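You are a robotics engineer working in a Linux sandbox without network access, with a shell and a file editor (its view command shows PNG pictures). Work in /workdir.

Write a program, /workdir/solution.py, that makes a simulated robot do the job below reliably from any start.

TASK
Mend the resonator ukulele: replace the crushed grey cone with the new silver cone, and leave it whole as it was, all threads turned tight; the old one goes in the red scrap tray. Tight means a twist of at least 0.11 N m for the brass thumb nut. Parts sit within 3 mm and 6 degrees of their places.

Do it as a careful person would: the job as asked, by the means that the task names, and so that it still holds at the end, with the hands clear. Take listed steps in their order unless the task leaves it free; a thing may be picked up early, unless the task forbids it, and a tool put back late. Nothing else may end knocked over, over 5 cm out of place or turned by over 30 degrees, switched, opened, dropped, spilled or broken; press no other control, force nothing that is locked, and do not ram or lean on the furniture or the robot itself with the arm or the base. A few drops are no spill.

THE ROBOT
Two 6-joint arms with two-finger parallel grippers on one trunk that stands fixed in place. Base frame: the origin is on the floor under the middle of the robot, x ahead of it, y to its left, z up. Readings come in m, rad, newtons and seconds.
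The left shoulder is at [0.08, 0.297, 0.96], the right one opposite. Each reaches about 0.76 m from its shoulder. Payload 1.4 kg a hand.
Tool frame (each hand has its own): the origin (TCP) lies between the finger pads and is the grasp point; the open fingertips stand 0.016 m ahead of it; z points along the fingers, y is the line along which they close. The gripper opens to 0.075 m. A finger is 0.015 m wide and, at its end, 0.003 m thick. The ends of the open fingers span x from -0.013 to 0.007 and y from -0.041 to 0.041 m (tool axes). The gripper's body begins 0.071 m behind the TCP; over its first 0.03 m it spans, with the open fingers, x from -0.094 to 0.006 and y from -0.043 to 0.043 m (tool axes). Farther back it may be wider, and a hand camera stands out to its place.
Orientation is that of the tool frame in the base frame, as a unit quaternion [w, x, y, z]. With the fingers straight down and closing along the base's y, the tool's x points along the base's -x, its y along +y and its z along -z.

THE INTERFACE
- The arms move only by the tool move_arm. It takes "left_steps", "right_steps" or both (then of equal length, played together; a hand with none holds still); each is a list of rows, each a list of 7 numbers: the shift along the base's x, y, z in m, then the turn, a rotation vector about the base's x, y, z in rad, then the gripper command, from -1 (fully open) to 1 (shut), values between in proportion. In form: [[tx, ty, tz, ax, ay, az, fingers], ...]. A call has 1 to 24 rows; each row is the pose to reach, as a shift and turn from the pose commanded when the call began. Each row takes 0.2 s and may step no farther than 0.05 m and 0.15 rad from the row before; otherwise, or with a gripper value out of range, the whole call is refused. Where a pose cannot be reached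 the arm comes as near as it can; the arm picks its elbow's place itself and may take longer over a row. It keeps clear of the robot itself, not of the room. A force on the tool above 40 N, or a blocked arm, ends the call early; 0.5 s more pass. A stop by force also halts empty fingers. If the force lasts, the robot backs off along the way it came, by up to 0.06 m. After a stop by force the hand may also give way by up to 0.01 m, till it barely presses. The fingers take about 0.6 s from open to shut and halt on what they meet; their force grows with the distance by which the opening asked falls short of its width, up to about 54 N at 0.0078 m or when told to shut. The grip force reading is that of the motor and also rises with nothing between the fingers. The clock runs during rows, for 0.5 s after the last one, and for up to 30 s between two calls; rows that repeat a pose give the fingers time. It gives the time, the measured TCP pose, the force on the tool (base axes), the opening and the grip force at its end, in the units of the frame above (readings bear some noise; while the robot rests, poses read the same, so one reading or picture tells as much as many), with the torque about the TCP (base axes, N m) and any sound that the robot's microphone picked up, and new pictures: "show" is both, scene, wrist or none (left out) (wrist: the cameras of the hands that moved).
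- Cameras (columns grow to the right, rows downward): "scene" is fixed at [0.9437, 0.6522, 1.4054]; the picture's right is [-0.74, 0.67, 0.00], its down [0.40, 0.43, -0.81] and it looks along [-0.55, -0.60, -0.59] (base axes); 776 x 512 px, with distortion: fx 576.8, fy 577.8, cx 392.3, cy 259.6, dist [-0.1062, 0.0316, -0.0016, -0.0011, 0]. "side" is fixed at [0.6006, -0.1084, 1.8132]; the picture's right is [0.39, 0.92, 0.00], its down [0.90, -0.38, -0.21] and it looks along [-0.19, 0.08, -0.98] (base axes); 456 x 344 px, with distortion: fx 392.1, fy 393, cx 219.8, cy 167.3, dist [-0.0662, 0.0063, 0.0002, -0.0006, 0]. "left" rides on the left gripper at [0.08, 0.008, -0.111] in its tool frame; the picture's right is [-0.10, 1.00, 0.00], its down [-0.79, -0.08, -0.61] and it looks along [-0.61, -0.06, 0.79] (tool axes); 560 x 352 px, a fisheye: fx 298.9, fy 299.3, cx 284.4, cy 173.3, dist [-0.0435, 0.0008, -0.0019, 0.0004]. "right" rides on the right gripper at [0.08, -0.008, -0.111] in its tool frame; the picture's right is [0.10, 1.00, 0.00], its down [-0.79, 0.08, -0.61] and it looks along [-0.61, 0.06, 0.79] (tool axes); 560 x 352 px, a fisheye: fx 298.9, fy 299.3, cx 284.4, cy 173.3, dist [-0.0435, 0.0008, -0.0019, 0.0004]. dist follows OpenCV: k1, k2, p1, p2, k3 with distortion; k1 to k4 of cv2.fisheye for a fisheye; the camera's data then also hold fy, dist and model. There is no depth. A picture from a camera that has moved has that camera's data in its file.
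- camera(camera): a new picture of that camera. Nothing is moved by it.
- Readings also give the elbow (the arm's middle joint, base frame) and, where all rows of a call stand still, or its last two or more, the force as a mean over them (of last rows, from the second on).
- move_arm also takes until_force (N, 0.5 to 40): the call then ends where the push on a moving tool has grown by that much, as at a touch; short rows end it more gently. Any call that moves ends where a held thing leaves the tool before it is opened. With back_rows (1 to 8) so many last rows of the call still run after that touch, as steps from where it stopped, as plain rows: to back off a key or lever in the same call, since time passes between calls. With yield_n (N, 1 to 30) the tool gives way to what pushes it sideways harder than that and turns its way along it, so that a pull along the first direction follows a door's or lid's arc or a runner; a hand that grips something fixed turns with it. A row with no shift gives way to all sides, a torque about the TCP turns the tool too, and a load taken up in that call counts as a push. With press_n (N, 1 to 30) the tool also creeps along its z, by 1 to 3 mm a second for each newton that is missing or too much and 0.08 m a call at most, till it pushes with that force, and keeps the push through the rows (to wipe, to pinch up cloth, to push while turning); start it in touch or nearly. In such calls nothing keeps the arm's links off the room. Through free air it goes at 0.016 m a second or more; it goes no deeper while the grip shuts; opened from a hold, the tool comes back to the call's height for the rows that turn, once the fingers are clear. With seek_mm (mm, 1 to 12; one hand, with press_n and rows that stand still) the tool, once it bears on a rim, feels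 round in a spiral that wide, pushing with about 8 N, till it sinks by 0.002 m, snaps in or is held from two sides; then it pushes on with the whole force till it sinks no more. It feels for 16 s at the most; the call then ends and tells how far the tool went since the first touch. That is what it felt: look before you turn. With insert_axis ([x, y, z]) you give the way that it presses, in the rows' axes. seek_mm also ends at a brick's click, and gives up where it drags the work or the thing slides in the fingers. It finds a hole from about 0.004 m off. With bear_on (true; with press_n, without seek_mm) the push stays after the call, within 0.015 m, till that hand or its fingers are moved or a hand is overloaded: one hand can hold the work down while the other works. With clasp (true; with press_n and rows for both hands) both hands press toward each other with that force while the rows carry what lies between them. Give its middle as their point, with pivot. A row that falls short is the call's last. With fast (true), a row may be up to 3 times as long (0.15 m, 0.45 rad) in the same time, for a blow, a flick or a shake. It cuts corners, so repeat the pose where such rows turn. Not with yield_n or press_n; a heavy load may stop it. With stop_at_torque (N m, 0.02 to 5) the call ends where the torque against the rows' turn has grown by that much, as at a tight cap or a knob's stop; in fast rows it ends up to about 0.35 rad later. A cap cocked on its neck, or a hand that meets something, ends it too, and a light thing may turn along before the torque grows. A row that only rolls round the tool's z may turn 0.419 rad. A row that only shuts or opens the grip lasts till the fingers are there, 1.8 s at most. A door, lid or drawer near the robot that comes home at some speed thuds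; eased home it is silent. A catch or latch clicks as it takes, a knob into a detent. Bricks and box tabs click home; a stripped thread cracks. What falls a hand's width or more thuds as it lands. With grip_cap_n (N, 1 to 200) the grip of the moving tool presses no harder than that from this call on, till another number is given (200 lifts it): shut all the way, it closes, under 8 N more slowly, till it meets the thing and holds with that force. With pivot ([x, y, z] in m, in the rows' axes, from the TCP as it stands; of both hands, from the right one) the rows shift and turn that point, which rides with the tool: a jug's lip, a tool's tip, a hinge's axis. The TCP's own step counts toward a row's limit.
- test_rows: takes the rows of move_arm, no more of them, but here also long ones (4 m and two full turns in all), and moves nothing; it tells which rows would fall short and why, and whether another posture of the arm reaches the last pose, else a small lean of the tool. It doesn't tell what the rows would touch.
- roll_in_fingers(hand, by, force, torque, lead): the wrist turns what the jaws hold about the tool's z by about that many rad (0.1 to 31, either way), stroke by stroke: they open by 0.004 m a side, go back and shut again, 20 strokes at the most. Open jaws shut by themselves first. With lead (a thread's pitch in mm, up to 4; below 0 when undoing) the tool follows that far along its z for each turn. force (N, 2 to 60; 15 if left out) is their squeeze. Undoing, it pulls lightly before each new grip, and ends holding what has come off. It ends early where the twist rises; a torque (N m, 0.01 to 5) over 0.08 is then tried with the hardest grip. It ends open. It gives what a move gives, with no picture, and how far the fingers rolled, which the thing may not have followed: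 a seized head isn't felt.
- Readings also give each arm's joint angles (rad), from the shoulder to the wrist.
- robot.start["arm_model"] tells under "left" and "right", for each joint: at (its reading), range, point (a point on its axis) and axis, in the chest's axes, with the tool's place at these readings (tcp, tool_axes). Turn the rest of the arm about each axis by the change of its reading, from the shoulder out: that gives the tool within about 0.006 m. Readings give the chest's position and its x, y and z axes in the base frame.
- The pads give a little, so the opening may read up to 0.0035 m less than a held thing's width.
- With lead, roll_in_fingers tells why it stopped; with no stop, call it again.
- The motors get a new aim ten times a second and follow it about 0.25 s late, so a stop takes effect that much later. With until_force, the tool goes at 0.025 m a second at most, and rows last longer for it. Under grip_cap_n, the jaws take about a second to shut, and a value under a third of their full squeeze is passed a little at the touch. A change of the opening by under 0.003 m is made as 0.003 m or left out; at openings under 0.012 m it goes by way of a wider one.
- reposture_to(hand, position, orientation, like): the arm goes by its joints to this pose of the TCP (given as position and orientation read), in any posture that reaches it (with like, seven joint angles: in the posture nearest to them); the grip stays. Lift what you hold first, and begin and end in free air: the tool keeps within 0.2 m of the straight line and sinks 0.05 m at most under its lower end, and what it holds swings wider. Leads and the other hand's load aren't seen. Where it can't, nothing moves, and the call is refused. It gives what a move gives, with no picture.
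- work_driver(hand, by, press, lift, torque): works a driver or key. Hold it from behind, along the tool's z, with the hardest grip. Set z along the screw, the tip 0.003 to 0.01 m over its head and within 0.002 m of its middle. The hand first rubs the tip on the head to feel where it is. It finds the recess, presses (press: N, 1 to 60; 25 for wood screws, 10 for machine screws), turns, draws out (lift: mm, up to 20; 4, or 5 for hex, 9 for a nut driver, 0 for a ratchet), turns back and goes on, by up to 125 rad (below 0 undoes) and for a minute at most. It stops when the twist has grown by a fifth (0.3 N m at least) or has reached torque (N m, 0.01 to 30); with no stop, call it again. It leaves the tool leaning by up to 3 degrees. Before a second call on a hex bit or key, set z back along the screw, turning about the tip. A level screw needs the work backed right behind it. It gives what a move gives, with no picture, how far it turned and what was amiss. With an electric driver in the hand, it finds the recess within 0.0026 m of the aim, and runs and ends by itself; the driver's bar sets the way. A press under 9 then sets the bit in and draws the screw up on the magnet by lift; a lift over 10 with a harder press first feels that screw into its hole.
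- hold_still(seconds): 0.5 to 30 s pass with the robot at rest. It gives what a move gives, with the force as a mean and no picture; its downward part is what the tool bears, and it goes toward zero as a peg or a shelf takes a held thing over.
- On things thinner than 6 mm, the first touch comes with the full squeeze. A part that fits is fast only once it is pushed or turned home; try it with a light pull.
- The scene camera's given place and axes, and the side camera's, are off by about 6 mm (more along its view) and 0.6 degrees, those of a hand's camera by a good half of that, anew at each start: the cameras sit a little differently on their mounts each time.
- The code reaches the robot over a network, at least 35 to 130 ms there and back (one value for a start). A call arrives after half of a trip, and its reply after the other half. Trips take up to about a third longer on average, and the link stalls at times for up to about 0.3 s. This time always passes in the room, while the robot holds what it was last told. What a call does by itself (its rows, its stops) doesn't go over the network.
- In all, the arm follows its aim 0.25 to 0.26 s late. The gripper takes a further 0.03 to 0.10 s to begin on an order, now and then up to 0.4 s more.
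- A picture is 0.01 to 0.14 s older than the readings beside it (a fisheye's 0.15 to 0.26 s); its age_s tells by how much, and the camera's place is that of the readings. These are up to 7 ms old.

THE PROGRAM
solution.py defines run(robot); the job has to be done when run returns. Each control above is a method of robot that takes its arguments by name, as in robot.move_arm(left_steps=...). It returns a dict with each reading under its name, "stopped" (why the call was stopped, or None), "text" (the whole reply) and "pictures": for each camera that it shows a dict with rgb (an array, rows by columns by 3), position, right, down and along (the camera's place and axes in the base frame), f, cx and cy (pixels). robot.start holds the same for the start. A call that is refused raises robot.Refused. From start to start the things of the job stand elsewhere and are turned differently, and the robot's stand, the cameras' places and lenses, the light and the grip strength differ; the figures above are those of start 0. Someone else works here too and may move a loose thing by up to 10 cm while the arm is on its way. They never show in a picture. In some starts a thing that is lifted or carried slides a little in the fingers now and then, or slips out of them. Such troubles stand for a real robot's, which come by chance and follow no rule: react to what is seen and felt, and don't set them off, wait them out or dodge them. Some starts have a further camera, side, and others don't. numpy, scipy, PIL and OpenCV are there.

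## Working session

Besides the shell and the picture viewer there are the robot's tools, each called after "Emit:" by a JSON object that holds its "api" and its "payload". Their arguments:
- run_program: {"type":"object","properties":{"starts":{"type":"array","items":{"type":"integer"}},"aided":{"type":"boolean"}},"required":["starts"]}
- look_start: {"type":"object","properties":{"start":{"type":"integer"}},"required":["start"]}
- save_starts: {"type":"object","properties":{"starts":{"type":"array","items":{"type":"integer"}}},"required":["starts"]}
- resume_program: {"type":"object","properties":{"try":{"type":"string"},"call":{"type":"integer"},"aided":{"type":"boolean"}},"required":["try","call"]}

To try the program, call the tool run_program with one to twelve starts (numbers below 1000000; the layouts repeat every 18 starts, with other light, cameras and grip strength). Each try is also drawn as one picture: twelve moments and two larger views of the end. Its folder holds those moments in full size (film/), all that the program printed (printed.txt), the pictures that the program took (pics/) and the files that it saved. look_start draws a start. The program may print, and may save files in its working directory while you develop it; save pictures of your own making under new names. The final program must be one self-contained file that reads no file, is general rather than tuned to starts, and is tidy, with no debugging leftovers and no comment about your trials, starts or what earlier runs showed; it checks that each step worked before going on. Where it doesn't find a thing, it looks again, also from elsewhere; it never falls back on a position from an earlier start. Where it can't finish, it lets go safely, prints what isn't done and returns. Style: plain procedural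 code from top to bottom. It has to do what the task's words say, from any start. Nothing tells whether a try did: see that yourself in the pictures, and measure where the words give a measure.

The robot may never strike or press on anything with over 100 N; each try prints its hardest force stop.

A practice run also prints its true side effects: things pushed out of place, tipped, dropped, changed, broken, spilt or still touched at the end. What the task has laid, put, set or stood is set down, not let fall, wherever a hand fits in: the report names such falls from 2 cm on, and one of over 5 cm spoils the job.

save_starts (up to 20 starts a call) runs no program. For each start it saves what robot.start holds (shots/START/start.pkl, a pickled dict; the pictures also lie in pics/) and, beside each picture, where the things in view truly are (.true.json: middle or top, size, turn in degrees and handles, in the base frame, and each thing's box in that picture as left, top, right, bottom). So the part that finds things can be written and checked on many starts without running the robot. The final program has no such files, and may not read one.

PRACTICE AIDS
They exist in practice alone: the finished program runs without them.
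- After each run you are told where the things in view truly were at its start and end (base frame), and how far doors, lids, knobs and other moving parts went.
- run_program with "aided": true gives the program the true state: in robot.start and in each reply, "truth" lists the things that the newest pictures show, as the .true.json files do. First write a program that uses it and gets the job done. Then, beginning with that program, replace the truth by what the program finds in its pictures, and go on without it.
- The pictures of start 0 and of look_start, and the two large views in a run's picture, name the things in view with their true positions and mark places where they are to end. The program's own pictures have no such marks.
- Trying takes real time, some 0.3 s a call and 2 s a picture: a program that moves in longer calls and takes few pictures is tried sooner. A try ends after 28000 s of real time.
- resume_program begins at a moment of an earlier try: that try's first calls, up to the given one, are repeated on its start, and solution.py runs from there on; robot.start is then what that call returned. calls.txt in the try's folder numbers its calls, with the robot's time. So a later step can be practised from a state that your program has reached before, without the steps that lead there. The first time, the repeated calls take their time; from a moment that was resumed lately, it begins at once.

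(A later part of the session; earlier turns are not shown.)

```bash
cd /workdir; cat src/h_carry.py
```

```text
# ---------------------------------------------------------------- taking and putting

def holds(arm):
    return arm.load is not None and arm.gap > arm.load.shut + 1.2 * MM


def measure_load(arm):
    """Renew how the load sits in the fingers, where it may have slid; whether the newest picture told that."""
    part, tool = arm.load, true_pose(arm)
    if not holds(arm):
        raise Trouble(f'the {part.name} slipped from the fingers')
    view = hand_view(arm, hide_fingers=part.outline is not NUT)
    rise = 0.05 * MM if part.outline is NUT else min(2 * MM, part.radius / 20)
    spread = np.array([0.5 * MM, 2 * MM, rise, 2 * DEG, 0.5 * DEG, 0.7 * DEG])
    slides = [level(*TIP) @ twist(np.r_[x * MM, 0, z * MM, 0, pitch * DEG, 0]) @ level(*-TIP)
              for pitch in (0, -7, 7, -15, 15)[:1 if part.outline is NUT else 5] for z in (0, 4) for x in (0, -4, 4)]
    found = best_of(fit(view, part.outline, tool @ slide @ arm.held, spread) for slide in slides)
    note('held', part.name, round(found.share, 2), found.hits, pose=found.pose, was=tool @ arm.held)
    if found.share > 0.45:
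        arm.held = inv(tool) @ found.pose
    part.pose = tool @ arm.held
    return found.share > 0.45


def hover(job, arm, part, heading, tilt):
    """Bring the open fingers a little over a part and see afresh where it is."""
    arm.opening = part.width + 12 * MM
    tool = level(*part.pose[:3, 2] * 25 * MM) @ grip_pose(part, heading, tilt)
    near = norm((aimed_pose(arm) - tool)[:2, 3]) < 12 * MM
    (move if near else travel)(arm, tool, look=True)
    if not sight(job, arm, job.body if part.seated else part):
        raise Trouble(f'the {part.name} is no longer where it was')


def draw_clear(job, arm):
    """Slide the load away from what lies against it, bearing down so that a rag caught on its rim stays on the mat.

    Where the room for that is short, the stroke begins nearer to the rag. Gives the shift that the load has made.
    """
    part, tool, heights = arm.load, aimed_pose(arm), height_map(job, arm.load)
    offsets = np.stack([MAP_X, MAP_Y], -1)[job.clutter] - part.pose[:2, 3]
    near = offsets[norm(offsets, axis=1) < part.radius + 0.04]
    if len(near) < 10:
        return np.eye(4)
    away, rim = -np.r_[np.median(near, 0), 0] / norm(np.median(near, 0)), apply(part.pose, part.hull[0])
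    taken = (heights > TABLE) & (MAP_X > BEAM_FRONT + 2 * CELL) & ~footprint(rim, CELL)
    for room in (0.04, 0.03, 0.02, 0.01):
        end = level(*away * room)
        if not (taken & footprint(apply(end, rim))).any() and clears(arm, end @ tool, part.width, heights, 0):
            break
    start, sink = level(*away * (room - 0.04)) @ tool, 1.5 * MM
    note('draw clear', len(near), away.round(2), room)
    if room < 0.04:
        follow(arm, [raised(pose, 6 * MM) for pose in (tool, tool, start, start)])
    for gone in np.array([0, 0, 0, 0, 8, 16, 24, 32, 40, 44]) * MM:
        move(arm, level(*away * gone - UP * sink) @ start, 4 * MM)
        sink = min(7 * MM, sink + np.clip((4 - arm.reply[arm.side + '_ft_force'][2]) * 0.3, -1.5, 1.2) * MM)
    return end


def pick(job, arm, part, heading, tilt):
    """Take a part, lift it clear of what it stood on, and check that it came and came alone."""
    yaw = yaw_of(part.pose)
    hover(job, arm, part, heading, tilt)
    if part.period:
        heading += wrap(yaw_of(part.pose) - yaw)
    tool = grip_pose(part, heading, tilt)
    settle(arm, tool)
    set_fingers(arm, part.shut)
    arm.load, arm.held, arm.came_from = part, inv(true_pose(arm)) @ squared_to(part, heading), tool
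    arm.held[1, 3] = 0
    note('shut', part.name, arm.gap, arm.reply[arm.side + '_finger_force'], pose=true_pose(arm), was=tool)
    if not holds(arm):
        arm.load = None
        raise Trouble(f'the fingers missed the {part.name}')
    was_seated, was_astray = part.seated, part.astray
    part.seated = part.astray = False
    if part is job.new_cone and part.pose[2, 3] < TABLE + 15 * MM:
        tool = arm.came_from = draw_clear(job, arm) @ tool
    move(arm, raised(tool, 2 * part.depth + 5 * MM if was_seated else 15 * MM), 6 * MM, look=True)
    truth(part.name)
    if was_seated and holds(arm):
        sight(job, arm, job.body)
        note('lifted', pose=part.pose, was=job.body.pose @ part.seat)
        if (inv(job.body.pose @ part.seat) @ part.pose)[2, 3] < part.depth + 2 * MM:
            move(arm, tool, 6 * MM)
            arm.load, part.seated = None, True
            raise Trouble(f'the {part.name} is not free')
    measure_load(arm)
    under_beam = BEAM_FRONT + part.radius + 8 * MM - part.pose[0, 3]
    if under_beam > 0:
        move(arm, level(under_beam, 0, 0) @ aimed_pose(arm), 0.01)
    if was_astray:
        move(arm, at_cruise(aimed_pose(arm)), 0.01)
        move(arm, pinch_pose(apply(aimed_pose(arm), TIP), heading, tilt))


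def first_placing(job, arm, goals, keyed=False):
    """The first of the goals at which the hand can put its load, turned as suits it."""
    heights = height_map(job, arm.load)
    for spare in (1, 0.5, 0):
        for goal in goals:
            turned = placing(arm, arm.load, arm.held, goal, keyed, heights, spare)
            if turned is not None:
                return turned
    raise Trouble(f'there is no place in reach for the {arm.load.name}')


def has_moved(job, arm, base):
    """Look past the load, from one side and the other, for a thing that it hides; whether that has been moved."""
    was, tool, shoulder = base.pose, at_cruise(aimed_pose(arm)), level(*arm.pivots[0])
    for turn in np.array([12, -12, 22, -22]) * DEG * (1 if arm.side == 'left' else -1):
        travel(arm, shoulder @ level(0, 0, 0, turn) @ inv(shoulder) @ tool, look=True)
        if sight(job, arm, base, 0.13):
            return norm((base.pose - was)[:2, 3]) > 8 * MM or abs(wrap(yaw_of(base.pose) - yaw_of(was))) > 3 * DEG
    raise Trouble(f'the {base.name} is no longer where it was')


def bring_over(job, arm, base, seat, keyed=False):
    """Carry the load to just over its seat in the body or the tray; gives the seat, turned as suits the hand."""
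    part = arm.load
    for _ in range(3):
        turned = inv(base.pose) @ first_placing(job, arm, [base.pose @ seat], keyed)
        travel(arm, at_cruise(base.pose @ turned @ inv(arm.held)), look=True)
        measured = measure_load(arm)
        if sight(job, arm, base) or not has_moved(job, arm, base):
            break
    else:
        raise Trouble(f'the {base.name} does not stay where it is')
    move(arm, at_cruise(base.pose @ turned @ inv(arm.held)))
    move(arm, raised(base.pose @ turned, part.depth + max(part.depth + 4 * MM, 12 * MM)) @ inv(arm.held), look=True)
    measured |= measure_load(arm)
    if not sight(job, arm, base) and base is job.body:
        raise Trouble('the body is no longer where it was')
    if not measured and base is job.body and part.outline is not NUT:
        raise Trouble(f'the {part.name} sits badly in the fingers')
    return turned


def over_seat(job, arm, seat, height, aside):
    """The tool's pose with the load level over its seat; where that is out of reach, with the load as it hangs."""
    goal, now = job.body.pose @ seat @ level(aside, 0, height), true_pose(arm)
    tool = goal @ inv(arm.held)
    return tool if in_reach(arm, tool, 0) else level(*(goal - now @ arm.held)[:3, 3]) @ now


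def off_seat(job, arm, seat):
    """How the load lies off its seat in the newest picture, as a pose in the seat's frame."""
    if arm.load.outline is not CONE:  # the well's edge would be taken for the cone's
        measure_load(arm)
    sight(job, arm, job.body)
    off = inv(job.body.pose @ seat) @ true_pose(arm) @ arm.held
    note('OFF', arm.reply[arm.side + '_ft_force'], pose=off)
    return off


def stir(arm, goal, off):
    """Bearing lightly on a rim, feel round the goal in shrinking circles, wide enough for the joints' play."""
    force, depth = arm.reply[arm.side + '_ft_force'][2], arm.load.depth
    sink = depth / 3 + max(0, off[2, 3] - depth) if force < 1.5 else max(2.5 - force, -10) * 0.4 * MM
    centre = goal @ level(*-0.7 * off[:2, 3], 0, -yaw_of(off) * bool(arm.load.period)) @ inv(goal) @ aimed_pose(arm)
    sizes, along = np.interp(range(21), [0, 2, 6, 19, 20], [0.4, 1, 1, 0.15, 0]) * MM, rot(UP * heading_of(centre))
    steps = [(4 * size * np.sin(1.05 * k), 6 * size * np.cos(1.05 * k), -min(sink, (k + 1) * MM / 2))
             for k, size in enumerate(sizes)]
    follow(arm, [level(*along @ step) @ centre for step in steps], look=True)


def press_home(job, arm, seat):
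    """Lower the load by sight onto its stud, pin or well, stir it till it drops in, and press it down.

    A nut is first set beside the middle of its stud's top: that tells how far from the camera it truly is.
    """
    part, aside = arm.load, 3 * MM * (arm.load.outline is NUT)
    first, caught = (-5, part.depth - 3 * MM) if part.period else (-3.5, part.depth / 2)
    near = min(part.depth, 6 * MM)
    for _ in range(4):
        for rise in (7, 4, 2.5, first):
            nudge(arm, over_seat(job, arm, seat, part.depth + rise * MM, aside), look=True)
            off = off_seat(job, arm, seat)
        if aside:
            line = (arm.mount - arm.held)[:3, 3]
            arm.held = level(*line * (part.depth - off[2, 3]) / (true_pose(arm)[2, :3] @ line)) @ arm.held
            off = off_seat(job, arm, seat)
        for _ in range(6):
            if off[2, 3] < caught or norm(off[:2, 3]) > 7 * MM:
                break
            stir(arm, job.body.pose @ seat, off)
            off = off_seat(job, arm, seat)
        if off[2, 3] < caught and norm(off[:2, 3]) < near:
            move(arm, raised(true_pose(arm), -off[2, 3] - 3 * MM), 6 * MM, look=True)
            off = off_seat(job, arm, seat)
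            truth(part.name)
            if holds(arm) and off[2, 3] < near / 2 and norm(off[:2, 3]) < near:
                return
        move(arm, raised(true_pose(arm), part.depth + 12 * MM - off[2, 3]), 3 * MM, look=True)
        measure_load(arm)
    raise Trouble(f'the {part.name} does not go into its seat')


def release(arm):
    """Open the fingers, rise a little, and take a picture."""
    part = arm.load
    part.pose = true_pose(arm) @ arm.held
    set_fingers(arm, part.width + 12 * MM)
    arm.load = None
    move(arm, raised(aimed_pose(arm), 35 * MM), 0.015, look=True)
    truth(part.name)


def lower_onto(arm, goal):
    tool = goal @ inv(arm.held)
    follow(arm, [raised(tool, rise * MM) for rise in (20, 8, 2, -2, -4)])
    release(arm)


def set_aside(job, arm):
    """Put the load on a free place on the table."""
    part = arm.load
    spot = first_placing(job, arm, free_spots(job, arm, part))
    travel(arm, raised(spot, 45 * MM) @ inv(arm.held), look=True)
    measure_load(arm)
    check_spot(job, arm, part, spot)
    lower_onto(arm, spot)
    if not sight(job, arm, part):
        raise gone_astray(part, 'does not lie where it was put')


def fetch(job, arm, part, goals, keyed=False, tilts=TILTS):
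    """Find a part and take it with a grip that suits one of the goals."""
    thing = job.body if part.seated else part
    try:
        grip = choose_grip(job, arm, part, goals(), keyed, tilts)
        locate(job, arm, thing, wrap(grip.heading - bearing(arm, part.pose[:3, 3])), min(grip.tilt, 25 * DEG))
    except Trouble:
        locate(job, arm, thing)
    grip = choose_grip(job, arm, part, goals(), keyed, tilts)
    pick(job, arm, part, grip.heading, grip.tilt)


def let_go(job, arm):
    """Leave a hand empty and clear of the work, with whatever it held set down."""
    for _ in range(3):
        if holds(arm):
            with suppress(Trouble):
                set_aside(job, arm)
    if holds(arm):
        with suppress(Trouble):
            travel(arm, arm.came_from)
        release(arm)
    elif arm.load:
        arm.load.pose, arm.load.astray = true_pose(arm) @ arm.held, True
    arm.load = None
    set_fingers(arm, min(0.075, arm.gap + 10 * MM), grip_cap_n=200)
    park(arm)
```

```bash
cd /workdir; cat src/a_geom.py src/b_parts.py src/c_vision.py
```

```text
from contextlib import suppress
from types import SimpleNamespace

import cv2
import numpy as np
from numpy.linalg import inv, norm
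from scipy.ndimage import map_coordinates
from scipy.optimize import least_squares
from scipy.spatial.transform import Rotation

MM = 0.001
DEG = np.pi / 180
UP = np.array([0.0, 0.0, 1.0])


class Trouble(Exception):
    """A step could not be done."""


# ---------------------------------------------------------------- poses and cameras

def rigid(turn=np.eye(3), place=(0, 0, 0)):
    pose = np.eye(4)
    pose[:3, :3], pose[:3, 3] = turn, place
    return pose


def rot(vector):
    return cv2.Rodrigues(np.array(vector, float))[0]


def rotvec(turn):
    return Rotation.from_matrix(turn).as_rotvec()


def twist(x):
    return rigid(rot(x[3:6]), x[:3])


def untwist(pose):
    return np.r_[pose[:3, 3], rotvec(pose[:3, :3])]


def level(x, y, z, yaw=0.0):
    return rigid(rot(UP * yaw), (x, y, z))


def raised(pose, height):
    return level(0, 0, height) @ pose


def apply(pose, points):
    return np.asarray(points, float) @ pose[:3, :3].T + pose[:3, 3]


def yaw_of(pose):
    return np.arctan2(pose[1, 0] - pose[0, 1], pose[0, 0] + pose[1, 1])


def levelled(pose):
    return level(*pose[:3, 3], yaw_of(pose))


def wrap(angle):
    return (angle + np.pi) % (2 * np.pi) - np.pi


def squared_up(axes):
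    u, _, v = np.linalg.svd(axes)
    return u @ v


def camera_pose(picture):
    return rigid(squared_up(np.c_[picture['right'], picture['down'], picture['along']]), picture['position'])


def project(view, points):
    """Pixels of points given in the world."""
    lens, k = view.lens, view.lens['dist']
    x, y, z = np.moveaxis((points - view.pose[:3, 3]) @ view.pose[:3, :3], -1, 0)
    if lens['model'] == 'fisheye':
        r = np.hypot(x, y) + 1e-12
        t = np.minimum(np.arctan2(r, z), 1.6)
        s = t * np.polyval([k[3], k[2], k[1], k[0], 1], t * t) / r
        u, v = x * s, y * s
    else:
        x, y = x / np.maximum(z, MM), y / np.maximum(z, MM)
        r2 = np.minimum(x * x + y * y, 1.5)
        s = np.polyval([k[4], k[1], k[0], 1], r2)
        u = x * s + 2 * k[2] * x * y + k[3] * (r2 + 2 * x * x)
        v = y * s + 2 * k[3] * x * y + k[2] * (r2 + 2 * y * y)
    return np.stack([lens['f'] * u + lens['cx'], lens['fy'] * v + lens['cy']], -1)


# ---------------------------------------------------------------- the parts' shapes
# An outline is rows of: point, direction along it, colour layer, the sign of that layer's rise outward,
# and from where the edge shows (1: from outside only, -1: from inside only, 0: from everywhere).

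LIGHT, GREEN, YELLOW, TEAL, BRASS = range(5)
TABLE = 0.740
DECK = TABLE + 58 * MM


def ring(x, y, z, radius, count, layer, sign, arc=(0, 360)):
    a = np.interp(np.arange(count) + 0.5, [0, count], arc) * DEG
    cos, sin, one = np.cos(a), np.sin(a), np.ones(count)
    return np.c_[(x + radius * cos) * MM, (y + radius * sin) * MM, z * MM * one, -sin, cos, 0 * one,
                 layer * one, sign * one, 0 * one]


def stroke(start, end, count, layer, sign):
    start, step = np.array(start, float), np.subtract(end, start)
    points = start + step * ((np.arange(count) + 0.5) / count)[:, None]
    return np.c_[points * MM, np.tile([*(step / norm(step)), layer, sign, 0], (count, 1))]


def prism(top, depth):
    """The silhouette of an upright wall that reaches depth millimetres down from the outline top."""
    return np.vstack([top + [0, 0, 0, 0, 0, 0, 0, 0, -1], top + [0, 0, -depth * MM, 0, 0, 0, 0, 0, 1]])


def box(x, y, z, spacing, layer, sign):
    corners = np.array([(x, -y, z), (x, y, z), (-x, y, z), (-x, -y, z), (x, -y, z)])
    return np.vstack([stroke(a, b, max(2, int(norm(b - a) / spacing)), layer, sign)
                      for a, b in zip(corners, corners[1:])])


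def plate_dots():
    dots = []
    for radius, height, phase, size in ((64, 4.3, 0, 3.6), (52, 7.0, 7.5, 2.8), (41, 9.5, 0, 2.1)):
        for angle in (np.arange(24) * 15 + phase) * DEG:
            x, y = radius * np.cos(angle), radius * np.sin(angle)
            if abs(x) > 12 or radius > 60:
                dots.append(ring(x, y, 0, size, 6, LIGHT, 1))
                dots[-1][:, 2] = height * MM - 0.225 * (norm(dots[-1][:, :2], axis=1) - radius * MM)
    return np.vstack(dots)


def finger_outline(gap):
    """The fingers' edges as the hand's camera sees them, in the tool's frame."""
    edges = []
    for side in (1, -1):
        for start, end, count in (((-9.6, 0, 12), (-33.0, 1.0, -15), 14), ((6, 6.4, -4), (6, 3.3, 13), 8),
                                  ((6, 17.7, -35), (6, 7.7, -11), 12), ((2, 0, 16), (-4, 0, 16), 3),
                                  ((6, 1.7, 16), (6, 0.7, 16), 1)):
            ends = [(x, side * (gap / MM / 2 + y), z) for x, y, z in (start, end)]
            edges.append(stroke(*ends, count, LIGHT, side))
    return np.vstack(edges)


def finger_blocks(gap):
    """Convex blocks that hold the fingers and the front of the gripper, in the tool's frame."""
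    tip = [(6, 0, 16), (6, 3, 16), (-6, 0, 16), (-6, 3, 16), (6, 0, -8), (6, 7, -8), (-27, 0, -8), (-27, 7, -8)]
    root = tip[4:] + [(6, 0, -55), (6, 26, -55), (-68, 0, -55), (-68, 26, -55)]
    blocks = [(np.array(block) * MM + [0, gap / 2, 0]) * [1, side, 1] for block in (tip, root) for side in (1, -1)]
    return blocks + [np.array([(x, y, z) for x in (6, -94) for y in (-60, 0, 60) for z in (-56, -100)]) * MM]


def mound(radius, top_radius, height):
    """Two rings of points that enclose a round part."""
    return ring(0, 0, 0, radius, 24, 0, 0)[:, :3], ring(0, 0, height, top_radius, 24, 0, 0)[:, :3]


# The body's frame is on its deck, in the middle of the well, x toward the neck; the seated plate shares it.
STUDS = [(85 * np.cos(a * DEG), 85 * np.sin(a * DEG)) for a in (180, 50, -50)]
SOUND_HOLES = np.vstack([ring(130, y, 0.2, 11, 24, LIGHT, 1) for y in (38, -38)])
RIM = np.vstack([ring(0, 0, -1, 99.3, 48, TEAL, -1, (55, 305)), ring(102, 0, -1, 71.1, 12, TEAL, -1, (15, 95)),
                 ring(102, 0, -1, 71.1, 12, TEAL, -1, (-95, -15))])
SIDES = prism(RIM, 56)
OPEN_BODY = np.vstack([SOUND_HOLES, SIDES[:len(RIM)], ring(0, 0, 0, 76.6, 96, TEAL, 1)])
BODY_HULL = (np.vstack([RIM[:, :3] - UP * 57 * MM, [173 * MM, 0, -58 * MM]]), RIM[:, :3] + UP * 11 * MM)

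# A loose part's frame is in the middle of its underside; the plate's strap and the bridge's saddle run along y.
PLATE_RIMS = np.vstack([ring(0, 0, 1.7, 94.3, 72, GREEN, 1), ring(0, 0, 11.4, 27.7, 24, LIGHT, 1)])
PLATE = np.vstack([plate_dots(), PLATE_RIMS, stroke((10, -20, 28), (10, 20, 28), 12, LIGHT, -1),
                   stroke((-10, 20, 28), (-10, -20, 28), 12, LIGHT, -1),
                   *[ring(x, y, 1.7, 2.9, 10, LIGHT, 0) for x, y in STUDS]])
COVERED_BODY = np.vstack([PLATE, SOUND_HOLES])
NUT = np.vstack([prism(ring(0, 0, 8.8, 7.6, 32, BRASS, -1), 8.7), ring(0, 0, 9, 2.7, 12, LIGHT, 1)])
BRIDGE_DISC = prism(ring(0, 0, 7.7, 22, 48, LIGHT, 1), 7.4)
BRIDGE = np.vstack([BRIDGE_DISC, box(1.9, 19, 16, 2, LIGHT, -1)])
HUB = ring(0, 0, 31, 11.8, 32, LIGHT, 0)
CONE = np.vstack([ring(0, 0, 0.5, 75.4, 96, GREEN, 1), ring(0, 0, 0.5, 70, 48, LIGHT, 0), HUB])
CRUSHED_CONE = np.vstack([ring(0, 0, 0.5, 75.4, 96, GREEN, 0), HUB])
TRAY = prism(box(97.5, 97.5, 28, 6, GREEN, 1), 27)
TRAY_HULL = tuple(box(99, 99, z, 6, 0, 0)[:, :3] for z in (0, 28))


# ---------------------------------------------------------------- finding outlines in pictures

def make_view(picture, pose):
    """A picture split into colour contrasts, with the camera's pose and the pixels that may be used."""
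    rgb = cv2.GaussianBlur(picture['rgb'].astype(np.float32), (0, 0), 0.6)
    r, g, b = np.moveaxis(rgb, -1, 0)
    layers = np.stack([(r + g + b) / 3, g - r, (r + g) / 2 - b, b - r, 120 * (r + g - 2 * b) / (r + g + 30)])
    scale = cv2.GaussianBlur(layers[LIGHT], (0, 0), 2) + 30
    return SimpleNamespace(lens=picture, pose=pose, rgb=rgb, layers=layers, scale=scale,
                           clear=np.ones(r.shape, np.float32))


def hide(view, points, margin=3):
    """Leave out the part of the picture that a convex thing covers."""
    hull = cv2.convexHull(np.clip(project(view, points), -2000, 2000).round().astype(np.int32))
    cv2.fillConvexPoly(view.clear, hull, 0)
    cv2.polylines(view.clear, [hull], True, 0, 2 * margin)


def sample(image, pixels):
    return map_coordinates(image, [pixels[..., 1], pixels[..., 0]], order=1)


def showing(view, shape, pose):
    """Which points of an outline show from the side on which the camera is."""
    toward = apply(inv(pose), view.pose[:3, 3]) - shape[:, :3]
    return shape[:, 8] * (toward[:, 0] * shape[:, 4] - toward[:, 1] * shape[:, 3]) >= 0


def top_down(view, images, middle, half, cell):
    """Images laid flat on the level plane through middle; rows run along y, columns along x."""
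    steps = np.arange(-half, half + 1) * cell
    x, y = np.meshgrid(middle[0] + steps, middle[1] + steps)
    pixels = project(view, np.stack([x, y, np.full_like(x, middle[2])], -1)).astype(np.float32)
    return [cv2.remap(image, pixels[..., 0], pixels[..., 1], cv2.INTER_LINEAR) for image in images]


def search(view, shape, guess, reach, turns, cell=MM, count=1):
    """Slide an outline over the plane of its guessed pose, with each of some turns: the best (score, pose) pairs."""
    eye = view.pose[:3, 3]
    plane = apply(guess, shape[:, :3])[:, 2].mean()
    size = int(1.3 * norm(shape[:, :2], axis=1).max() / cell) + 12
    span = int(reach / cell) + 1
    middle = np.r_[guess[:2, 3], plane]
    clear, scale, *layers = top_down(view, [view.clear, view.scale, *view.layers], middle, size + span, cell)
    clear = cv2.erode(clear, np.ones((5, 5)))
    slopes = {}
    for layer in np.unique(shape[:, 6]).astype(int):
        flat = cv2.GaussianBlur(layers[layer], (0, 0), 1.0)
        slope = (cv2.Sobel(flat, -1, 1, 0) + 1j * cv2.Sobel(flat, -1, 0, 1)) / np.maximum(scale, 1)
        slopes[layer] = clear * slope / (abs(slope) + 0.15)
    best, best_turn = np.full((2 * span + 1,) * 2, -1.0), np.zeros((2 * span + 1,) * 2, int)
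    for k, turn in enumerate(turns):
        pose = guess @ rigid(rot(turn))
        points, along = apply(pose, shape[:, :3]), shape[:, 3:6] @ pose[:3, :3].T
        shown = showing(view, shape, pose)
        points = eye + (points - eye) * ((plane - eye[2]) / (points[:, 2] - eye[2]))[:, None]
        column, row = np.clip(((points - middle)[:, :2] / cell).round().astype(int) + size, 0, 2 * size).T
        outward = along[:, 1] - 1j * along[:, 0]
        score = 0
        for layer, slope in slopes.items():
            for signed in (True, False):
                chosen = shown & (shape[:, 6] == layer) & ((shape[:, 7] != 0) == signed)
                if chosen.any():
                    stencil = np.zeros((2 * size + 1,) * 2, complex)
                    np.add.at(stencil, (row[chosen], column[chosen]),
                              (outward * shape[:, 7] if signed else outward ** 2)[chosen])
                    field = slope if signed else slope ** 2 / (abs(slope) + 1e-9)
                    for part in (np.real, np.imag):
                        score = score + cv2.matchTemplate(np.float32(part(field)), np.float32(part(stencil)),
                                                          cv2.TM_CCORR) / shown.sum()
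        best_turn[score > best] = k
        best = np.maximum(best, score)
    found = []
    for _ in range(count):
        row, column = np.unravel_index(best.argmax(), best.shape)
        shift = level((column - span) * cell, (row - span) * cell, 0)
        found.append((best[row, column], shift @ guess @ rigid(rot(turns[best_turn[row, column]]))))
        cv2.circle(best, (int(column), int(row)), 5, -1, -1)
    return found


def find_edges(view, shape, pose, width):
    """Across each point of an outline, the strongest fitting edge within width pixels."""
    points = apply(pose, shape[:, :3])
    pixels = project(view, points)
    along = project(view, points + 0.1 * MM * shape[:, 3:6] @ pose[:3, :3].T) - pixels
    across = np.c_[-along[:, 1], along[:, 0]] / (norm(along, axis=1)[:, None] + 1e-12)
    steps = np.arange(-width - 1, width + 1.01, 0.25)
    track = pixels[:, None] + across[:, None] * steps[:, None]
    profile = np.zeros(track.shape[:2])
    for layer in np.unique(shape[:, 6]).astype(int):
        profile[shape[:, 6] == layer] = sample(view.layers[layer], track[shape[:, 6] == layer])
    rise = profile[:, 8:] - profile[:, :-8]
    rise = np.where(shape[:, 7:8] == 0, abs(rise), rise * shape[:, 7:8])
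    peak, each = rise.argmax(1), np.arange(len(shape))
    inner = np.clip(peak, 1, rise.shape[1] - 2)
    a, b, c = rise[each, inner - 1], rise[each, inner], rise[each, inner + 1]
    offset = steps[4:-4][inner] + 0.25 * np.clip(0.5 * (a - c) / (a - 2 * b + c - 1e-9), -1, 1)
    visible = (sample(view.clear, track[:, [0, len(steps) // 2, -1]]) > 0.99).all(1) & showing(view, shape, pose)
    strong = visible & (peak == inner) & (b > 0.045 * sample(view.scale, pixels))
    return pixels + across * offset[:, None], across, visible, strong


def fit(view, shape, start, spread, widths=(5, 3, 2, 2), guess=None):
    """Fit an outline's pose to the edges in a view, near guess as far as spread says.

    Gives the pose, its doubt, how many of the outline's points lie on an edge, and their share of the visible ones.
    """
    guess = start if guess is None else guess
    x = untwist(inv(guess) @ start) / spread

    def misses(x):
        return ((project(view, apply(guess @ twist(x * spread), shape[:, :3])) - edge) * across).sum(1)[strong]

    for width in widths:
        edge, across, visible, strong = find_edges(view, shape, guess @ twist(x * spread), width)
        for _ in range(4):
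            miss = misses(x)
            slope = np.stack([(misses(x + 1e-3 * step) - miss) / 1e-3 for step in np.eye(6)], 1)
            weight = 2 / (1 + (miss / (0.25 * width)) ** 2)
            doubt = inv(slope.T * weight @ slope + np.eye(6))
            x = x - doubt @ (slope.T @ (weight * miss) + x)
    hits = int((abs(misses(x)) < 1).sum())
    return SimpleNamespace(pose=guess @ twist(x * spread), doubt=np.sqrt(np.diag(doubt)) * spread,
                           hits=hits, share=hits / max(16, visible.sum()))


def best_of(fits):
    """The first of some fits, unless a later one is clearly better; the rest is left untried after a very good one."""
    best = None
    for found in fits:
        if best is None or found.hits > 1.12 * best.hits + 2:
            best = found
        if best.share > 0.85:
            break
    return best


def freedom(slide, rise, slant, turn):
    """Spread of a fit: millimetres along and above the thing's plane, degrees of slant and turn."""
    return np.array([slide * MM, slide * MM, rise * MM, slant * DEG, slant * DEG, turn * DEG])
```

```bash
cd /workdir; cat src/d_arm.py src/e_move.py
```

```text
# ---------------------------------------------------------------- the arms: read pose and true pose

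JOINTS = [0, 1, 3, 4, 5, 6]


def make_arm(robot, side):
    start, model = robot.start, robot.start['arm_model'][side]
    chest = rigid(squared_up(np.array(start['chest axes']).T), start['chest position'])
    axes = np.array(model['axis'])[JOINTS] @ chest[:3, :3].T
    arm = SimpleNamespace(robot=robot, side=side, axes=axes / norm(axes, axis=1)[:, None],
                          pivots=apply(chest, np.array(model['point'])[JOINTS]),
                          zero=np.array(model['at'])[JOINTS], limits=np.array(model['range'])[JOINTS],
                          tool=chest @ rigid(squared_up(np.array(model['tool_axes']).T), model['tcp']),
                          errors=np.zeros(len(ERROR_SPREAD)), opening=0.075, load=None, held=None, ready=False)
    take_reading(arm, start)
    arm.aim = arm.read
    arm.mount = arm.given_mount = inv(arm.read) @ camera_pose(start['pictures'][side])
    return arm


def take_reading(arm, reply):
    w, x, y, z = reply[arm.side + '_orientation']
    arm.reply = reply
    arm.read = rigid(Rotation.from_quat([x, y, z, w]).as_matrix(), reply[arm.side + '_position'])
    arm.angles = np.array(reply[arm.side + '_joint angles'])[JOINTS]
    arm.gap = reply[arm.side + '_finger_gap']


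def chain(arm, angles):
    """The tool's pose, and the joints' axes and pivots, at these joint angles."""
    pose, axes, pivots = np.eye(4), np.zeros((6, 3)), np.zeros((6, 3))
    for j in range(6):
        axes[j], pivots[j] = pose[:3, :3] @ arm.axes[j], apply(pose, arm.pivots[j])
        turn = rot(arm.axes[j] * (angles[j] - arm.zero[j]))
        pose = pose @ rigid(turn, arm.pivots[j] - turn @ arm.pivots[j])
    return pose @ arm.tool, axes, pivots


def joint_angles(arm, pose, seed=None):
    """Joint angles that give a read pose, elbow up; None beyond the arm's reach."""
    if seed is None:
        wrist = apply(pose, [-0.044, 0, -0.2]) - arm.pivots[0]
        bearing = np.arctan2(wrist[1], wrist[0])
        roll = wrap(np.arctan2(-pose[0, 1], pose[1, 1]) - bearing)
        seed = [bearing * arm.axes[0, 2], 0.7, 1.3, 1.0, np.pi / 2, roll * np.sign(arm.axes[5, 2])]
    angles = np.array(seed, float)
    for _ in range(25):
        tool, axes, pivots = chain(arm, angles)
        miss = np.r_[pose[:3, 3] - tool[:3, 3], 0.2 * cv2.Rodrigues(pose[:3, :3] @ tool[:3, :3].T)[0].ravel()]
        if norm(miss) < 0.02 * MM:
            return angles
        slope = np.r_[np.cross(axes, tool[:3, 3] - pivots).T, 0.2 * axes.T]
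        step = np.linalg.solve(slope.T @ slope + 1e-6 * np.eye(6), slope.T @ miss)
        angles += step * min(1, 0.4 / abs(step).max())
        angles[2] = max(angles[2], 0.3)
    return None


# Errors of an arm: six joint offsets, the sag of three joints under the arm's weight, and a height.
ERROR_SPREAD = np.array([0.01, 0.03, 0.03, 0.03, 0.03, 0.04, 0.03, 0.03, 0.05, 0.004])


def correction(arm, angles, errors):
    """What takes the read pose to the true one at these joint angles."""
    tool, axes, pivots = chain(arm, angles)
    lever = (axes * np.cross(apply(tool, [-0.044, 0, -0.15]) - pivots, -UP)).sum(1)
    offsets = errors[:6] + np.r_[0, errors[6:9], 0, 0] * lever
    return level(0, 0, errors[9]) @ chain(arm, angles + offsets)[0] @ inv(tool)


def true_pose(arm):
    return correction(arm, arm.angles, arm.errors) @ arm.read


def to_read(arm, pose, seed=None):
    """The read pose and the joint angles at which the tool truly has this pose; None, None if there are none."""
    read = pose if seed is None else inv(correction(arm, seed, arm.errors)) @ pose
    for _ in range(2):
        seed = joint_angles(arm, read, seed)
        if seed is None:
            return None, None
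        read = inv(correction(arm, seed, arm.errors)) @ pose
    return read, seed


def hand_pose(point, heading, tilt, pinch=(0, 0, 0)):
    """The tool's pose with its point pinch at point, the fingers leaning toward heading by tilt."""
    turn = rot(UP * heading) @ rot([0, -tilt, 0]) @ np.diag([-1.0, 1.0, -1.0])
    return rigid(turn, point - turn @ np.array(pinch, float))


def calibrate_mount(arm, picture):
    """Find the hand camera's place from the fingers in its picture."""
    view, outline = make_view(picture, arm.given_mount), finger_outline(arm.gap)
    sight = arm.given_mount[:3, 2]
    found = max((fit(view, outline, rigid(place=sight * depth * MM), freedom(10, 10, 0.3, 0.3),
                     (16, 10, 6, 4, 2, 2), np.eye(4)) for depth in (-8, 0, 8)), key=lambda found: found.share)
    return inv(found.pose) @ arm.given_mount, found.share


def hand_view(arm, hide_fingers=True):
    """The newest picture of the hand's camera."""
    tool = true_pose(arm)
    view = make_view(arm.reply['pictures'][arm.side], tool @ arm.mount)
    for block in finger_blocks(arm.gap) if hide_fingers else ():
        hide(view, apply(tool, block))
    return view


def calibrate_arm(arm, sightings):
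    """Fit the arm's errors to sightings of the level body: joint angles, read pose, its pose from the tool, doubt."""
    def misses(x):
        body, rows = level(x[0], x[1], DECK, x[2]), [x[3:]]
        for angles, read, seen, doubt in sightings:
            off = untwist(inv(body) @ correction(arm, angles, x[3:] * ERROR_SPREAD) @ read @ seen)
            rows.append(off / np.hypot(freedom(0.6, 0.4, 0.15, 0.15), 2 * doubt))
        return np.concatenate(rows)

    first = sightings[0][1] @ sightings[0][2]
    result = least_squares(misses, np.r_[first[:2, 3], yaw_of(first), arm.errors / ERROR_SPREAD],
                           loss='soft_l1', f_scale=2, x_scale='jac')
    arm.errors = result.x[3:] * ERROR_SPREAD
    return level(*result.x[:2], DECK, result.x[2]), np.sqrt(np.mean(result.fun ** 2))


# ---------------------------------------------------------------- moving

CRUISE = DECK + 72 * MM
TIP = np.array([0, 0, 16 * MM])
BEAM_FRONT, BEAM_TOP = 0.172, 0.865


def bearing(arm, point):
    x, y = point[:2] - arm.pivots[0, :2]
    return np.arctan2(y, x)


def heading_of(tool):
    return np.arctan2(-tool[0, 1], tool[1, 1])


def pinch_pose(point, heading, tilt):
    """The tool's pose for gripping what stands over point, with the fingertips' lowest corner at its height."""
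    x = 6 * MM * min(tilt / 0.9, 1)
    return hand_pose(point + UP * (6 * MM - x) * np.sin(tilt), heading, tilt, TIP + [x, 0, 0])


def at_cruise(tool):
    return raised(tool, max(0, CRUISE - apply(tool, TIP)[2]))


def in_reach(arm, tool, spare=1):
    """Whether the arm gets there, for a plan with something to spare, and its camera keeps off its shoulder."""
    from_base = [norm(pose[:2, 3] - arm.pivots[0, :2]) for pose in (tool, tool @ arm.mount)]
    if from_base[0] > 0.75 or from_base[1] < 0.1 + 0.01 * spare:
        return False
    angles, margin = to_read(arm, tool)[1], 0.01 + 0.06 * spare
    return angles is not None and angles[2] > 0.33 + 0.36 * spare and \
        (angles > arm.limits[:, 0] + margin).all() and (angles < arm.limits[:, 1] - margin).all()


def play(arm, reads, openings, **options):
    """Run one call's rows, which go through these read poses at these finger openings."""
    rows = [[*(read[:3, 3] - arm.aim[:3, 3]).tolist(), *rotvec(read[:3, :3] @ arm.aim[:3, :3].T).tolist(),
             float(1 - opening / 0.0375)] for read, opening in zip(reads, openings)]
    take_reading(arm, arm.robot.move_arm(**{arm.side + '_steps': rows}, **options))
    arm.opening, arm.aim = openings[-1], reads[-1]
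    stopped, off = arm.reply['stopped'], untwist(inv(arm.aim) @ arm.read)
    off = max(norm(off[:3]), 0.15 * norm(off[3:]))
    if stopped or off > (4 if 'out of reach' in arm.reply['text'] else 20) * MM:
        arm.aim = arm.read
    if stopped and 'stop_at_torque' not in options or not stopped and off > 20 * MM:
        raise Trouble(stopped or 'the arm did not get where it was sent')


def follow(arm, poses, openings=None, look=False, **options):
    """Go through true poses, a row for each or as many as the rows' limits ask; with look, take a picture there."""
    pace = 3 if options.get('fast') else 1
    reads, gaps, angles = [arm.aim], [], arm.angles
    for pose, opening in zip(poses, openings or [arm.opening] * len(poses)):
        solved = to_read(arm, pose, angles)[1]
        angles = angles if solved is None else solved
        read, last = inv(correction(arm, angles, arm.errors)) @ pose, reads[-1]
        shift, spin = read[:3, 3] - last[:3, 3], rotvec(read[:3, :3] @ last[:3, :3].T)
        count = int(max(norm(shift) / 0.048, norm(spin) / 0.148) / pace) + 1
        reads += [rigid(rot(spin * k) @ last[:3, :3], last[:3, 3] + shift * k)
                  for k in np.linspace(0, 1, count + 1)[1:]]
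        gaps += [opening] * count
    reads, gaps = reads[1:] + reads[-1:] * 2 * look, gaps + gaps[-1:] * 2 * look
    while len(reads) > 24:
        play(arm, reads[:20], gaps[:20], **options)
        reads, gaps = reads[20:], gaps[20:]
    play(arm, reads, gaps, **options, **({'show': 'wrist'} if look else {}))


def aimed_pose(arm):
    return correction(arm, arm.angles, arm.errors) @ arm.aim


def sweep_round(arm, start, end, step=0.04):
    """Poses from start to end that swing round the arm's base and turn the hand through its forward heading."""
    ends = []
    for tool in (start, end):
        angle, heading = bearing(arm, tool[:3, 3]), heading_of(tool)
        ends.append([norm(tool[:2, 3] - arm.pivots[0, :2]), angle, tool[2, 3], wrap(heading - angle),
                     *rotvec(tool[:3, :3] @ hand_pose(UP, heading, 0)[:3, :3].T) @ rot(UP * heading)])
    change = np.subtract(ends[1], ends[0])
    length = norm([change[0], change[1] * max(ends[0][0], ends[1][0]), change[2]])
    count = int(max(length / step, norm([change[1] + change[3], *change[4:6]]) / 0.135, abs(change[3]) / 0.2)) + 1
    poses = []
    for radius, angle, z, swing, *lean in np.linspace(*ends, count + 1)[1:]:
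        place = [*arm.pivots[0, :2] + radius * np.array([np.cos(angle), np.sin(angle)]), z]
        poses.append(rigid(rot(UP * (angle + swing)) @ rot(lean) @ np.diag([-1.0, 1.0, -1.0]), place))
    return poses


def move(arm, tool, step=0.03, **options):
    follow(arm, sweep_round(arm, aimed_pose(arm), tool, step), **options)


def travel(arm, tool, **options):
    """Go to a pose by way of a height at which the hand and its load clear everything on the table."""
    stops = [aimed_pose(arm), at_cruise(aimed_pose(arm)), at_cruise(tool), tool]
    poses = [pose for start, end in zip(stops, stops[1:]) if not np.allclose(start, end, atol=2 * MM)
             for pose in sweep_round(arm, start, end)]
    follow(arm, poses or [tool], **options)


def nudge(arm, tool, look=False):
    """Go to a nearby pose, making up for how far the joints' friction holds the hand off its aim."""
    follow(arm, [tool @ inv(true_pose(arm)) @ aimed_pose(arm)] * (2 - look), look=look)


def settle(arm, tool):
    move(arm, tool, 0.015)
    nudge(arm, tool)


def set_fingers(arm, opening, **options):
    play(arm, [arm.aim] * 3, [opening] * 3, **options)


def park(arm):
    side = 1 if arm.side == 'left' else -1
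    arm.opening = 0.075
    travel(arm, hand_pose(np.array([0.26, 0.45 * side, 0.95]), 0.6 * side, 10 * DEG))
```

```bash
cd /workdir; cat src/f_things.py
```

```text
# ---------------------------------------------------------------- the things, and looking for them

def make_thing(name, outline, hull, period=0, **more):
    """Something to be found; period is the turn, in degrees, after which it looks the same (0: any turn).

    A thing is astray from a mishap till it is in the hand again: it may then lie askew, and on anything.
    """
    return SimpleNamespace(name=name, outline=outline, hull=hull, period=period * DEG, pose=None, seated=False,
                           astray=False, radius=norm(hull[0][:, :2], axis=1).max(), **more)


def make_part(name, outline, hull, grip, width, seat, depth, period=0):
    """A thing to be carried. In millimetres: how high it is gripped, how wide it is there, where it sits
    in the body's frame, and how far above that seat it meets its stud, pin or well."""
    return make_thing(name, outline, hull, period, grip=grip * MM, width=width * MM, depth=depth * MM,
                      shut=max(0, width - 8) * MM, seat=level(*np.array(seat) * MM), rims=outline)


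def make_job(robot):
    job = SimpleNamespace(robot=robot, left=make_arm(robot, 'left'), right=make_arm(robot, 'right'), kept=None)
    job.body = make_thing('body', COVERED_BODY, BODY_HULL, 360)
    job.tray = make_thing('tray', TRAY, TRAY_HULL, 90)
    job.nuts = [make_part('thumb nut', NUT, mound(8, 8, 9), 2, 16, (x, y, 7), 3) for x, y in STUDS]
    job.plate = make_part('cover plate', PLATE, mound(94.5, 45, 28.5), 19, 20, (0, 0, 0), 10, 360)
    job.bridge = make_part('bridge', BRIDGE, mound(22, 20, 16), 9.5, 4, (0, 0, 7), 6, 180)
    job.old_cone = make_part('crushed cone', CRUSHED_CONE, mound(75.5, 13, 33), 22.5, 24, (0, 0, -24), 24)
    job.new_cone = make_part('new cone', CONE, mound(75.5, 13, 33), 22.5, 24, (0, 0, -24), 24)
    job.plate.rims, job.bridge.rims = PLATE_RIMS, BRIDGE_DISC
    for nut in job.nuts:
        nut.bias = None
    job.parts = [*job.nuts, job.plate, job.bridge, job.old_cone, job.new_cone]
    for part in job.parts:
        part.seated = part is not job.new_cone
    return job


def gone_astray(part, words):
    """Note that a part is not as it should be; gives the trouble to raise."""
    part.seated, part.astray = False, True
    return Trouble(f'the {part.name} {words}')


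def place(job, thing, pose):
    """Note where a thing is; the seated parts go with the body."""
    thing.pose = pose
    for part in job.parts:
        if part.seated and job.body.pose is not None:
            part.pose = job.body.pose @ part.seat


def loose_things(job):
    return [thing for thing in (job.body, job.tray, *job.parts) if thing.pose is not None and not thing.seated]


def hide_others(job, view, thing, height):
    """Leave the other things out of a view, but not one on which a thing at this height would lie."""
    for other in loose_things(job):
        under = other is job.body and height > DECK - 30 * MM or other is job.tray and thing is job.old_cone
        if other is not thing and not under:
            hide(view, apply(other.pose, np.vstack(other.hull)))
    return view


def outline_of(job, thing):
    return OPEN_BODY if thing is job.body and not job.plate.seated else thing.outline


def turns_of(thing, span=2 * np.pi):
    """Turns to try; their step divides that of the plate's rings of holes, so no hole is favoured over the next."""
    count = int(min(thing.period, span) / (6 * DEG))
    return np.outer(np.arange(-count, count + 1) * 3 * DEG, UP)


def view_for(job, arm, thing):
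    """The newest picture, without the other things; for one that is astray, only without those that look like it."""
    if arm.load:
        arm.load.pose = true_pose(arm) @ arm.held
    view = hand_view(arm)
    if not thing.astray:
        return hide_others(job, view, thing, thing.pose[2, 3])
    for twin in job.parts:
        if twin is not thing and twin.radius == thing.radius and twin.pose is not None:
            hide(view, apply(twin.pose, np.vstack(twin.hull)))
    return view


def convincing(view, thing, found):
    """Whether a fit shows the thing; a cone's rim without a hub is but an edge of the well."""
    if found.share < (0.6 if thing.period else 0.45) or found.hits < 16:
        return False
    return not thing.name.endswith('cone') or fit(view, HUB, found.pose, freedom(1, 1, 0.1, 0.1), (2, 2)).hits >= 6


def sight(job, arm, thing, reach=0.02):
    """Whether the newest picture shows a thing within reach of where it was last; its pose is then renewed."""
    view, outline = view_for(job, arm, thing), outline_of(job, thing)
    last = thing.pose if thing.astray else levelled(thing.pose)
    spread = freedom(3, min(2, thing.radius / 0.012), 1.5 if thing.astray else 0.4, 2)
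    searches = [(0, ()), (0.02, turns_of(thing, 0.25)), (reach, turns_of(thing))][:2 + (reach > 0.02)]
    guesses = (search(view, outline, last, span, turns, max(0.7 * MM, span / 90))[0][1] if span else last
               for span, turns in searches)
    found = best_of(fit(view, outline, guess, spread) for guess in guesses)
    note('sight', thing.name, round(found.share, 2), found.hits, pose=found.pose, was=last)
    if not convincing(view, thing, found):
        return False
    place(job, thing, found.pose)
    return True


def askew_poses(view, part):
    """Poses of any height and slant in which a view suggests a part to lie, near where it was last."""
    slants = [UP * 0] + [10 * DEG * k * np.array([np.cos(angle), np.sin(angle), 0])
                         for k in (1, 2, 3) for angle in np.arange(6 * k) * np.pi / (3 * k)] * (part.outline is not NUT)
    cell = np.clip(part.radius / 20, MM, 3 * MM)
    for height in np.arange(TABLE, DECK + 0.04, min(0.012, part.radius / 2)):
        guess = search(view, part.rims, level(*part.pose[:2, 3], height), 0.13, slants, cell)[0][1]
        found = fit(view, part.rims, guess, freedom(5, min(10, part.radius / 0.004), 7, 0.01), (8, 5, 3, 2))
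        if found.share > 0.35:
            yield search(view, part.outline, found.pose, 3 * MM, turns_of(part))[0][1]


def agreed_pose(views, part, pose):
    """Put a part where the lines of sight to it meet. Gives the summed share of the views that bear it out, and it."""
    for spread in (freedom(4, 4, 3, 3), freedom(2, 2, 2, 2), freedom(1, 1, 0.5, 0.5)):
        fits = [(view, fit(view, part.outline, pose, spread)) for view in views]
        good = [(view, found) for view, found in fits if convincing(view, part, found)]
        if len(good) < 2:
            return max(found.share for _, found in fits), pose
        pose = max((found for _, found in good), key=lambda found: found.hits).pose
        weights, pulls = 0.01 * np.eye(3), np.zeros(3)
        for view, found in good:
            line = (found.pose - view.pose)[:3, 3]
            across = np.eye(3) - np.outer(line, line) / (line @ line)
            weights, pulls = weights + across, pulls + across @ (found.pose - pose)[:3, 3]
        pose = level(*np.linalg.solve(weights, pulls)) @ pose
    return sum(found.share for _, found in good), pose


def back_in_seat(job, views, part):
    """Whether the views show a nut on its stud, or a cone in the well, where only its hub stands out."""
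    mark = part if part.outline is NUT else make_thing('hub', HUB, part.hull)
    seat, middle = job.body.pose @ part.seat, mark.outline[:, :3].mean(0)
    score, pose = agreed_pose(views, mark, seat)
    note('back in seat', round(score, 2), pose=pose @ level(*middle), was=seat @ level(*middle))
    return score > 1.3 and norm(apply(pose, middle) - apply(seat, middle)) < 8 * MM


def look_pose(arm, point, swing=0.0, tilt=10 * DEG, height=CRUISE):
    """A pose from which the hand's camera sees a point, as near as can be to this swing from the bearing and tilt."""
    outward = norm(point[:2] - arm.pivots[0, :2]) > 0.3
    for k in range(9):
        lean = tilt + 5 * DEG * k if outward else min(tilt, 10 * DEG)
        turn = swing * 0.8 ** k if outward else swing + np.copysign(10 * DEG * k, swing)
        tool = hand_pose(point, bearing(arm, point) + turn, lean, TIP + UP * (height - point[2]) / np.cos(lean))
        if in_reach(arm, tool):
            return tool
    raise Trouble('a place is too far off to be looked at')


def examine(job, arm, part):
    """Look from three sides for a part that is astray, and again over where it then seems to lie; whether it does."""
    for _ in range(2):
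        views, middle = [], np.r_[part.pose[:2, 3], DECK - 20 * MM]
        for swing in (0, -70, 70):
            travel(arm, look_pose(arm, middle, swing * DEG, height=CRUISE + 0.03), look=True)
            views.append(view_for(job, arm, part))
        if not part.period and back_in_seat(job, views, part):
            part.seated, part.astray = True, False
            place(job, job.body, job.body.pose)
            return True
        scored = [agreed_pose(views, part, guess) for view in views for guess in askew_poses(view, part)]
        if part.name.endswith('cone'):  # the well's edge looks like a cone's rim
            scored = [(score, pose) for score, pose in scored if norm((pose - job.body.pose)[:3, 3]) > 8 * MM]
        score, pose = max(scored, key=lambda pair: pair[0], default=(0, part.pose))
        part.pose = levelled(pose) if part.outline is NUT else pose
        note('askew', part.name, round(score, 2), sorted({(round(float(s), 1), *np.round(p[:3, 3], 2).tolist()) for s, p in scored})[::-1][1:3], pose=part.pose)
        truth(part.name.split()[-1])
        if score > 2 or score > 1.3 and norm(pose[:2, 3] - middle[:2]) < 0.05:
            break
    return score > 1.3


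def fixed_views(job):
    names = [name for name in ('scene', 'side') if name in job.robot.start['pictures']]
    pictures = [job.robot.camera(camera=name)['pictures'][name] for name in names]
    return [make_view(picture, camera_pose(picture)) for picture in pictures]


def table_views(arm):
    """Pictures of all the table that the arm can reach, taken from above and from both sides."""
    views, side = [], 1 if arm.side == 'left' else -1
    arm.opening = 0.075
    for angle, swing in ((15, 95), (-15, 95), (-45, 95), (-30, -95), (0, -95), (30, -95)):
        place = arm.pivots[0] + rot(UP * side * angle * DEG) @ [0.41, 0, 0]
        tools = [hand_pose(np.r_[place[:2], z], side * (angle + swing) * DEG, 0, TIP) for z in (0.92, 0.9, 0.88)]
        travel(arm, next((tool for tool in tools if in_reach(arm, tool)), tools[-1]), look=True)
        views.append(hand_view(arm))
    return views


def likely_poses(job, views, thing, heights):
    """Where on the table the views suggest a thing to be, the likeliest first."""
    outline = np.vstack([SIDES, outline_of(job, thing)[::2]]) if thing is job.body else thing.outline
    cell, found = np.clip(thing.radius / 12, 1.5 * MM, 3 * MM), []
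    for view in views:
        for height in heights:
            masked = hide_others(job, SimpleNamespace(**{**vars(view), 'clear': view.clear.copy()}), thing, height)
            found += search(masked, outline, level(0.45, 0.1, height), 0.45, turns_of(thing), cell, 3)
    poses = []
    for score, pose in sorted(found, key=lambda pair: -pair[0]):
        reached = thing is job.tray or thing is job.old_cone or norm(pose[:2, 3] - job.left.pivots[0, :2]) < 0.7
        if reached and pose[0, 3] > BEAM_FRONT and all(norm((pose - other)[:3, 3]) > 0.03 for other in poses):
            if len(poses) < 2: note('likely', thing.name, round(score, 2), pose=pose)
            poses.append(pose)
    return poses[:4]


def locate(job, arm, thing, swing=0.0, tilt=10 * DEG):
    """Find a thing with the hand's camera: where it was last, else near there, else anywhere on the table."""
    def found_at(pose):
        thing.pose = pose
        if thing.astray:
            with suppress(Trouble):
                return examine(job, arm, thing)
            return False
        for height in (CRUISE, CRUISE + 0.08):
            with suppress(Trouble):
                travel(arm, look_pose(arm, thing.pose[:3, 3], swing, tilt, height), look=True)
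                if sight(job, arm, thing, 0.13):
                    return True
        return False

    last = thing.pose
    if last is not None and found_at(last):
        return
    heights = [DECK] if thing is job.body else [TABLE] if thing is job.tray else [TABLE, DECK + 2 * MM]
    thing.pose = last
    park(arm)
    for take_views in (lambda: fixed_views(job), lambda: table_views(arm)):
        if any(found_at(pose) for pose in likely_poses(job, take_views(), thing, heights)):
            return
        thing.pose = last
    raise Trouble(f'the {thing.name} is nowhere to be seen')


def calibrate(job, arm):
    """Learn the arm's errors from pictures of the body taken in different postures."""
    body, sightings = job.body, []
    stances = [(0, 10, 120), (-95, 10, 80), (-35, 30, 70), (0, 5, 70), (35, 30, 70), (95, 10, 80)]
    for swing, tilt, height in stances * 2:
        try:
            travel(arm, look_pose(arm, body.pose[:3, 3], swing * DEG, tilt * DEG, DECK + height * MM), look=True)
        except Trouble:
            continue
        view, outline = hand_view(arm), outline_of(job, body)
        searches = [(0.04, turns, rise) for rise in (0, -0.012, 0.012) for turns in ([UP * 0], turns_of(body, 0.25))]
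        searches = searches * bool(sightings) + [(0.13, turns_of(body), rise) for rise in (0, -0.012, 0.012)]
        guesses = (search(view, np.vstack([outline, SIDES]), raised(body.pose, rise), reach, turns,
                          max(MM, reach / 90))[0][1] for reach, turns, rise in searches)
        found = best_of(fit(view, outline, guess, freedom(10, 10, 3, 3), (6, 4, 3, 2, 2)) for guess in guesses)
        if found.share < 0.7 or found.hits < 60:
            note('calibrate: no body', round(found.share, 2), found.hits)
            if sightings:
                continue
            break
        sightings.append((arm.angles, arm.read, inv(true_pose(arm)) @ found.pose, found.doubt))
        pose, misfit = calibrate_arm(arm, sightings)
        note('calibrate', round(found.share, 2), found.hits, round(misfit, 2), (found.doubt * [1e3, 1e3, 1e3, 57, 57, 57]).round(1), pose=pose)
        if misfit > 2:
            sightings = sightings[-1:]
            pose, _ = calibrate_arm(arm, sightings)
        place(job, body, pose)
        if len(sightings) == len(stances):
            arm.ready = True
            break
    return arm.ready


def prepare_arm(job, arm):
    """Find the hand camera's place on its mount and the body on the table, and calibrate the arm by them."""
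    park(arm)
    for _ in range(3):
        follow(arm, [aimed_pose(arm)], look=True)
        arm.mount, share = calibrate_mount(arm, arm.reply['pictures'][arm.side])
        note('mount', round(share, 2), pose=inv(arm.given_mount) @ arm.mount)
        if share > 0.6:
            break
        travel(arm, level(0.04, 0, 0) @ aimed_pose(arm))
    else:
        raise Trouble('the hand camera does not show the fingers')
    if job.body.pose is not None and calibrate(job, arm):
        return
    for take_views in (lambda: fixed_views(job), lambda: table_views(arm)):
        for job.body.pose in likely_poses(job, take_views(), job.body, [DECK]):
            if calibrate(job, arm):
                return
    raise Trouble('the ukulele is nowhere to be seen')
```

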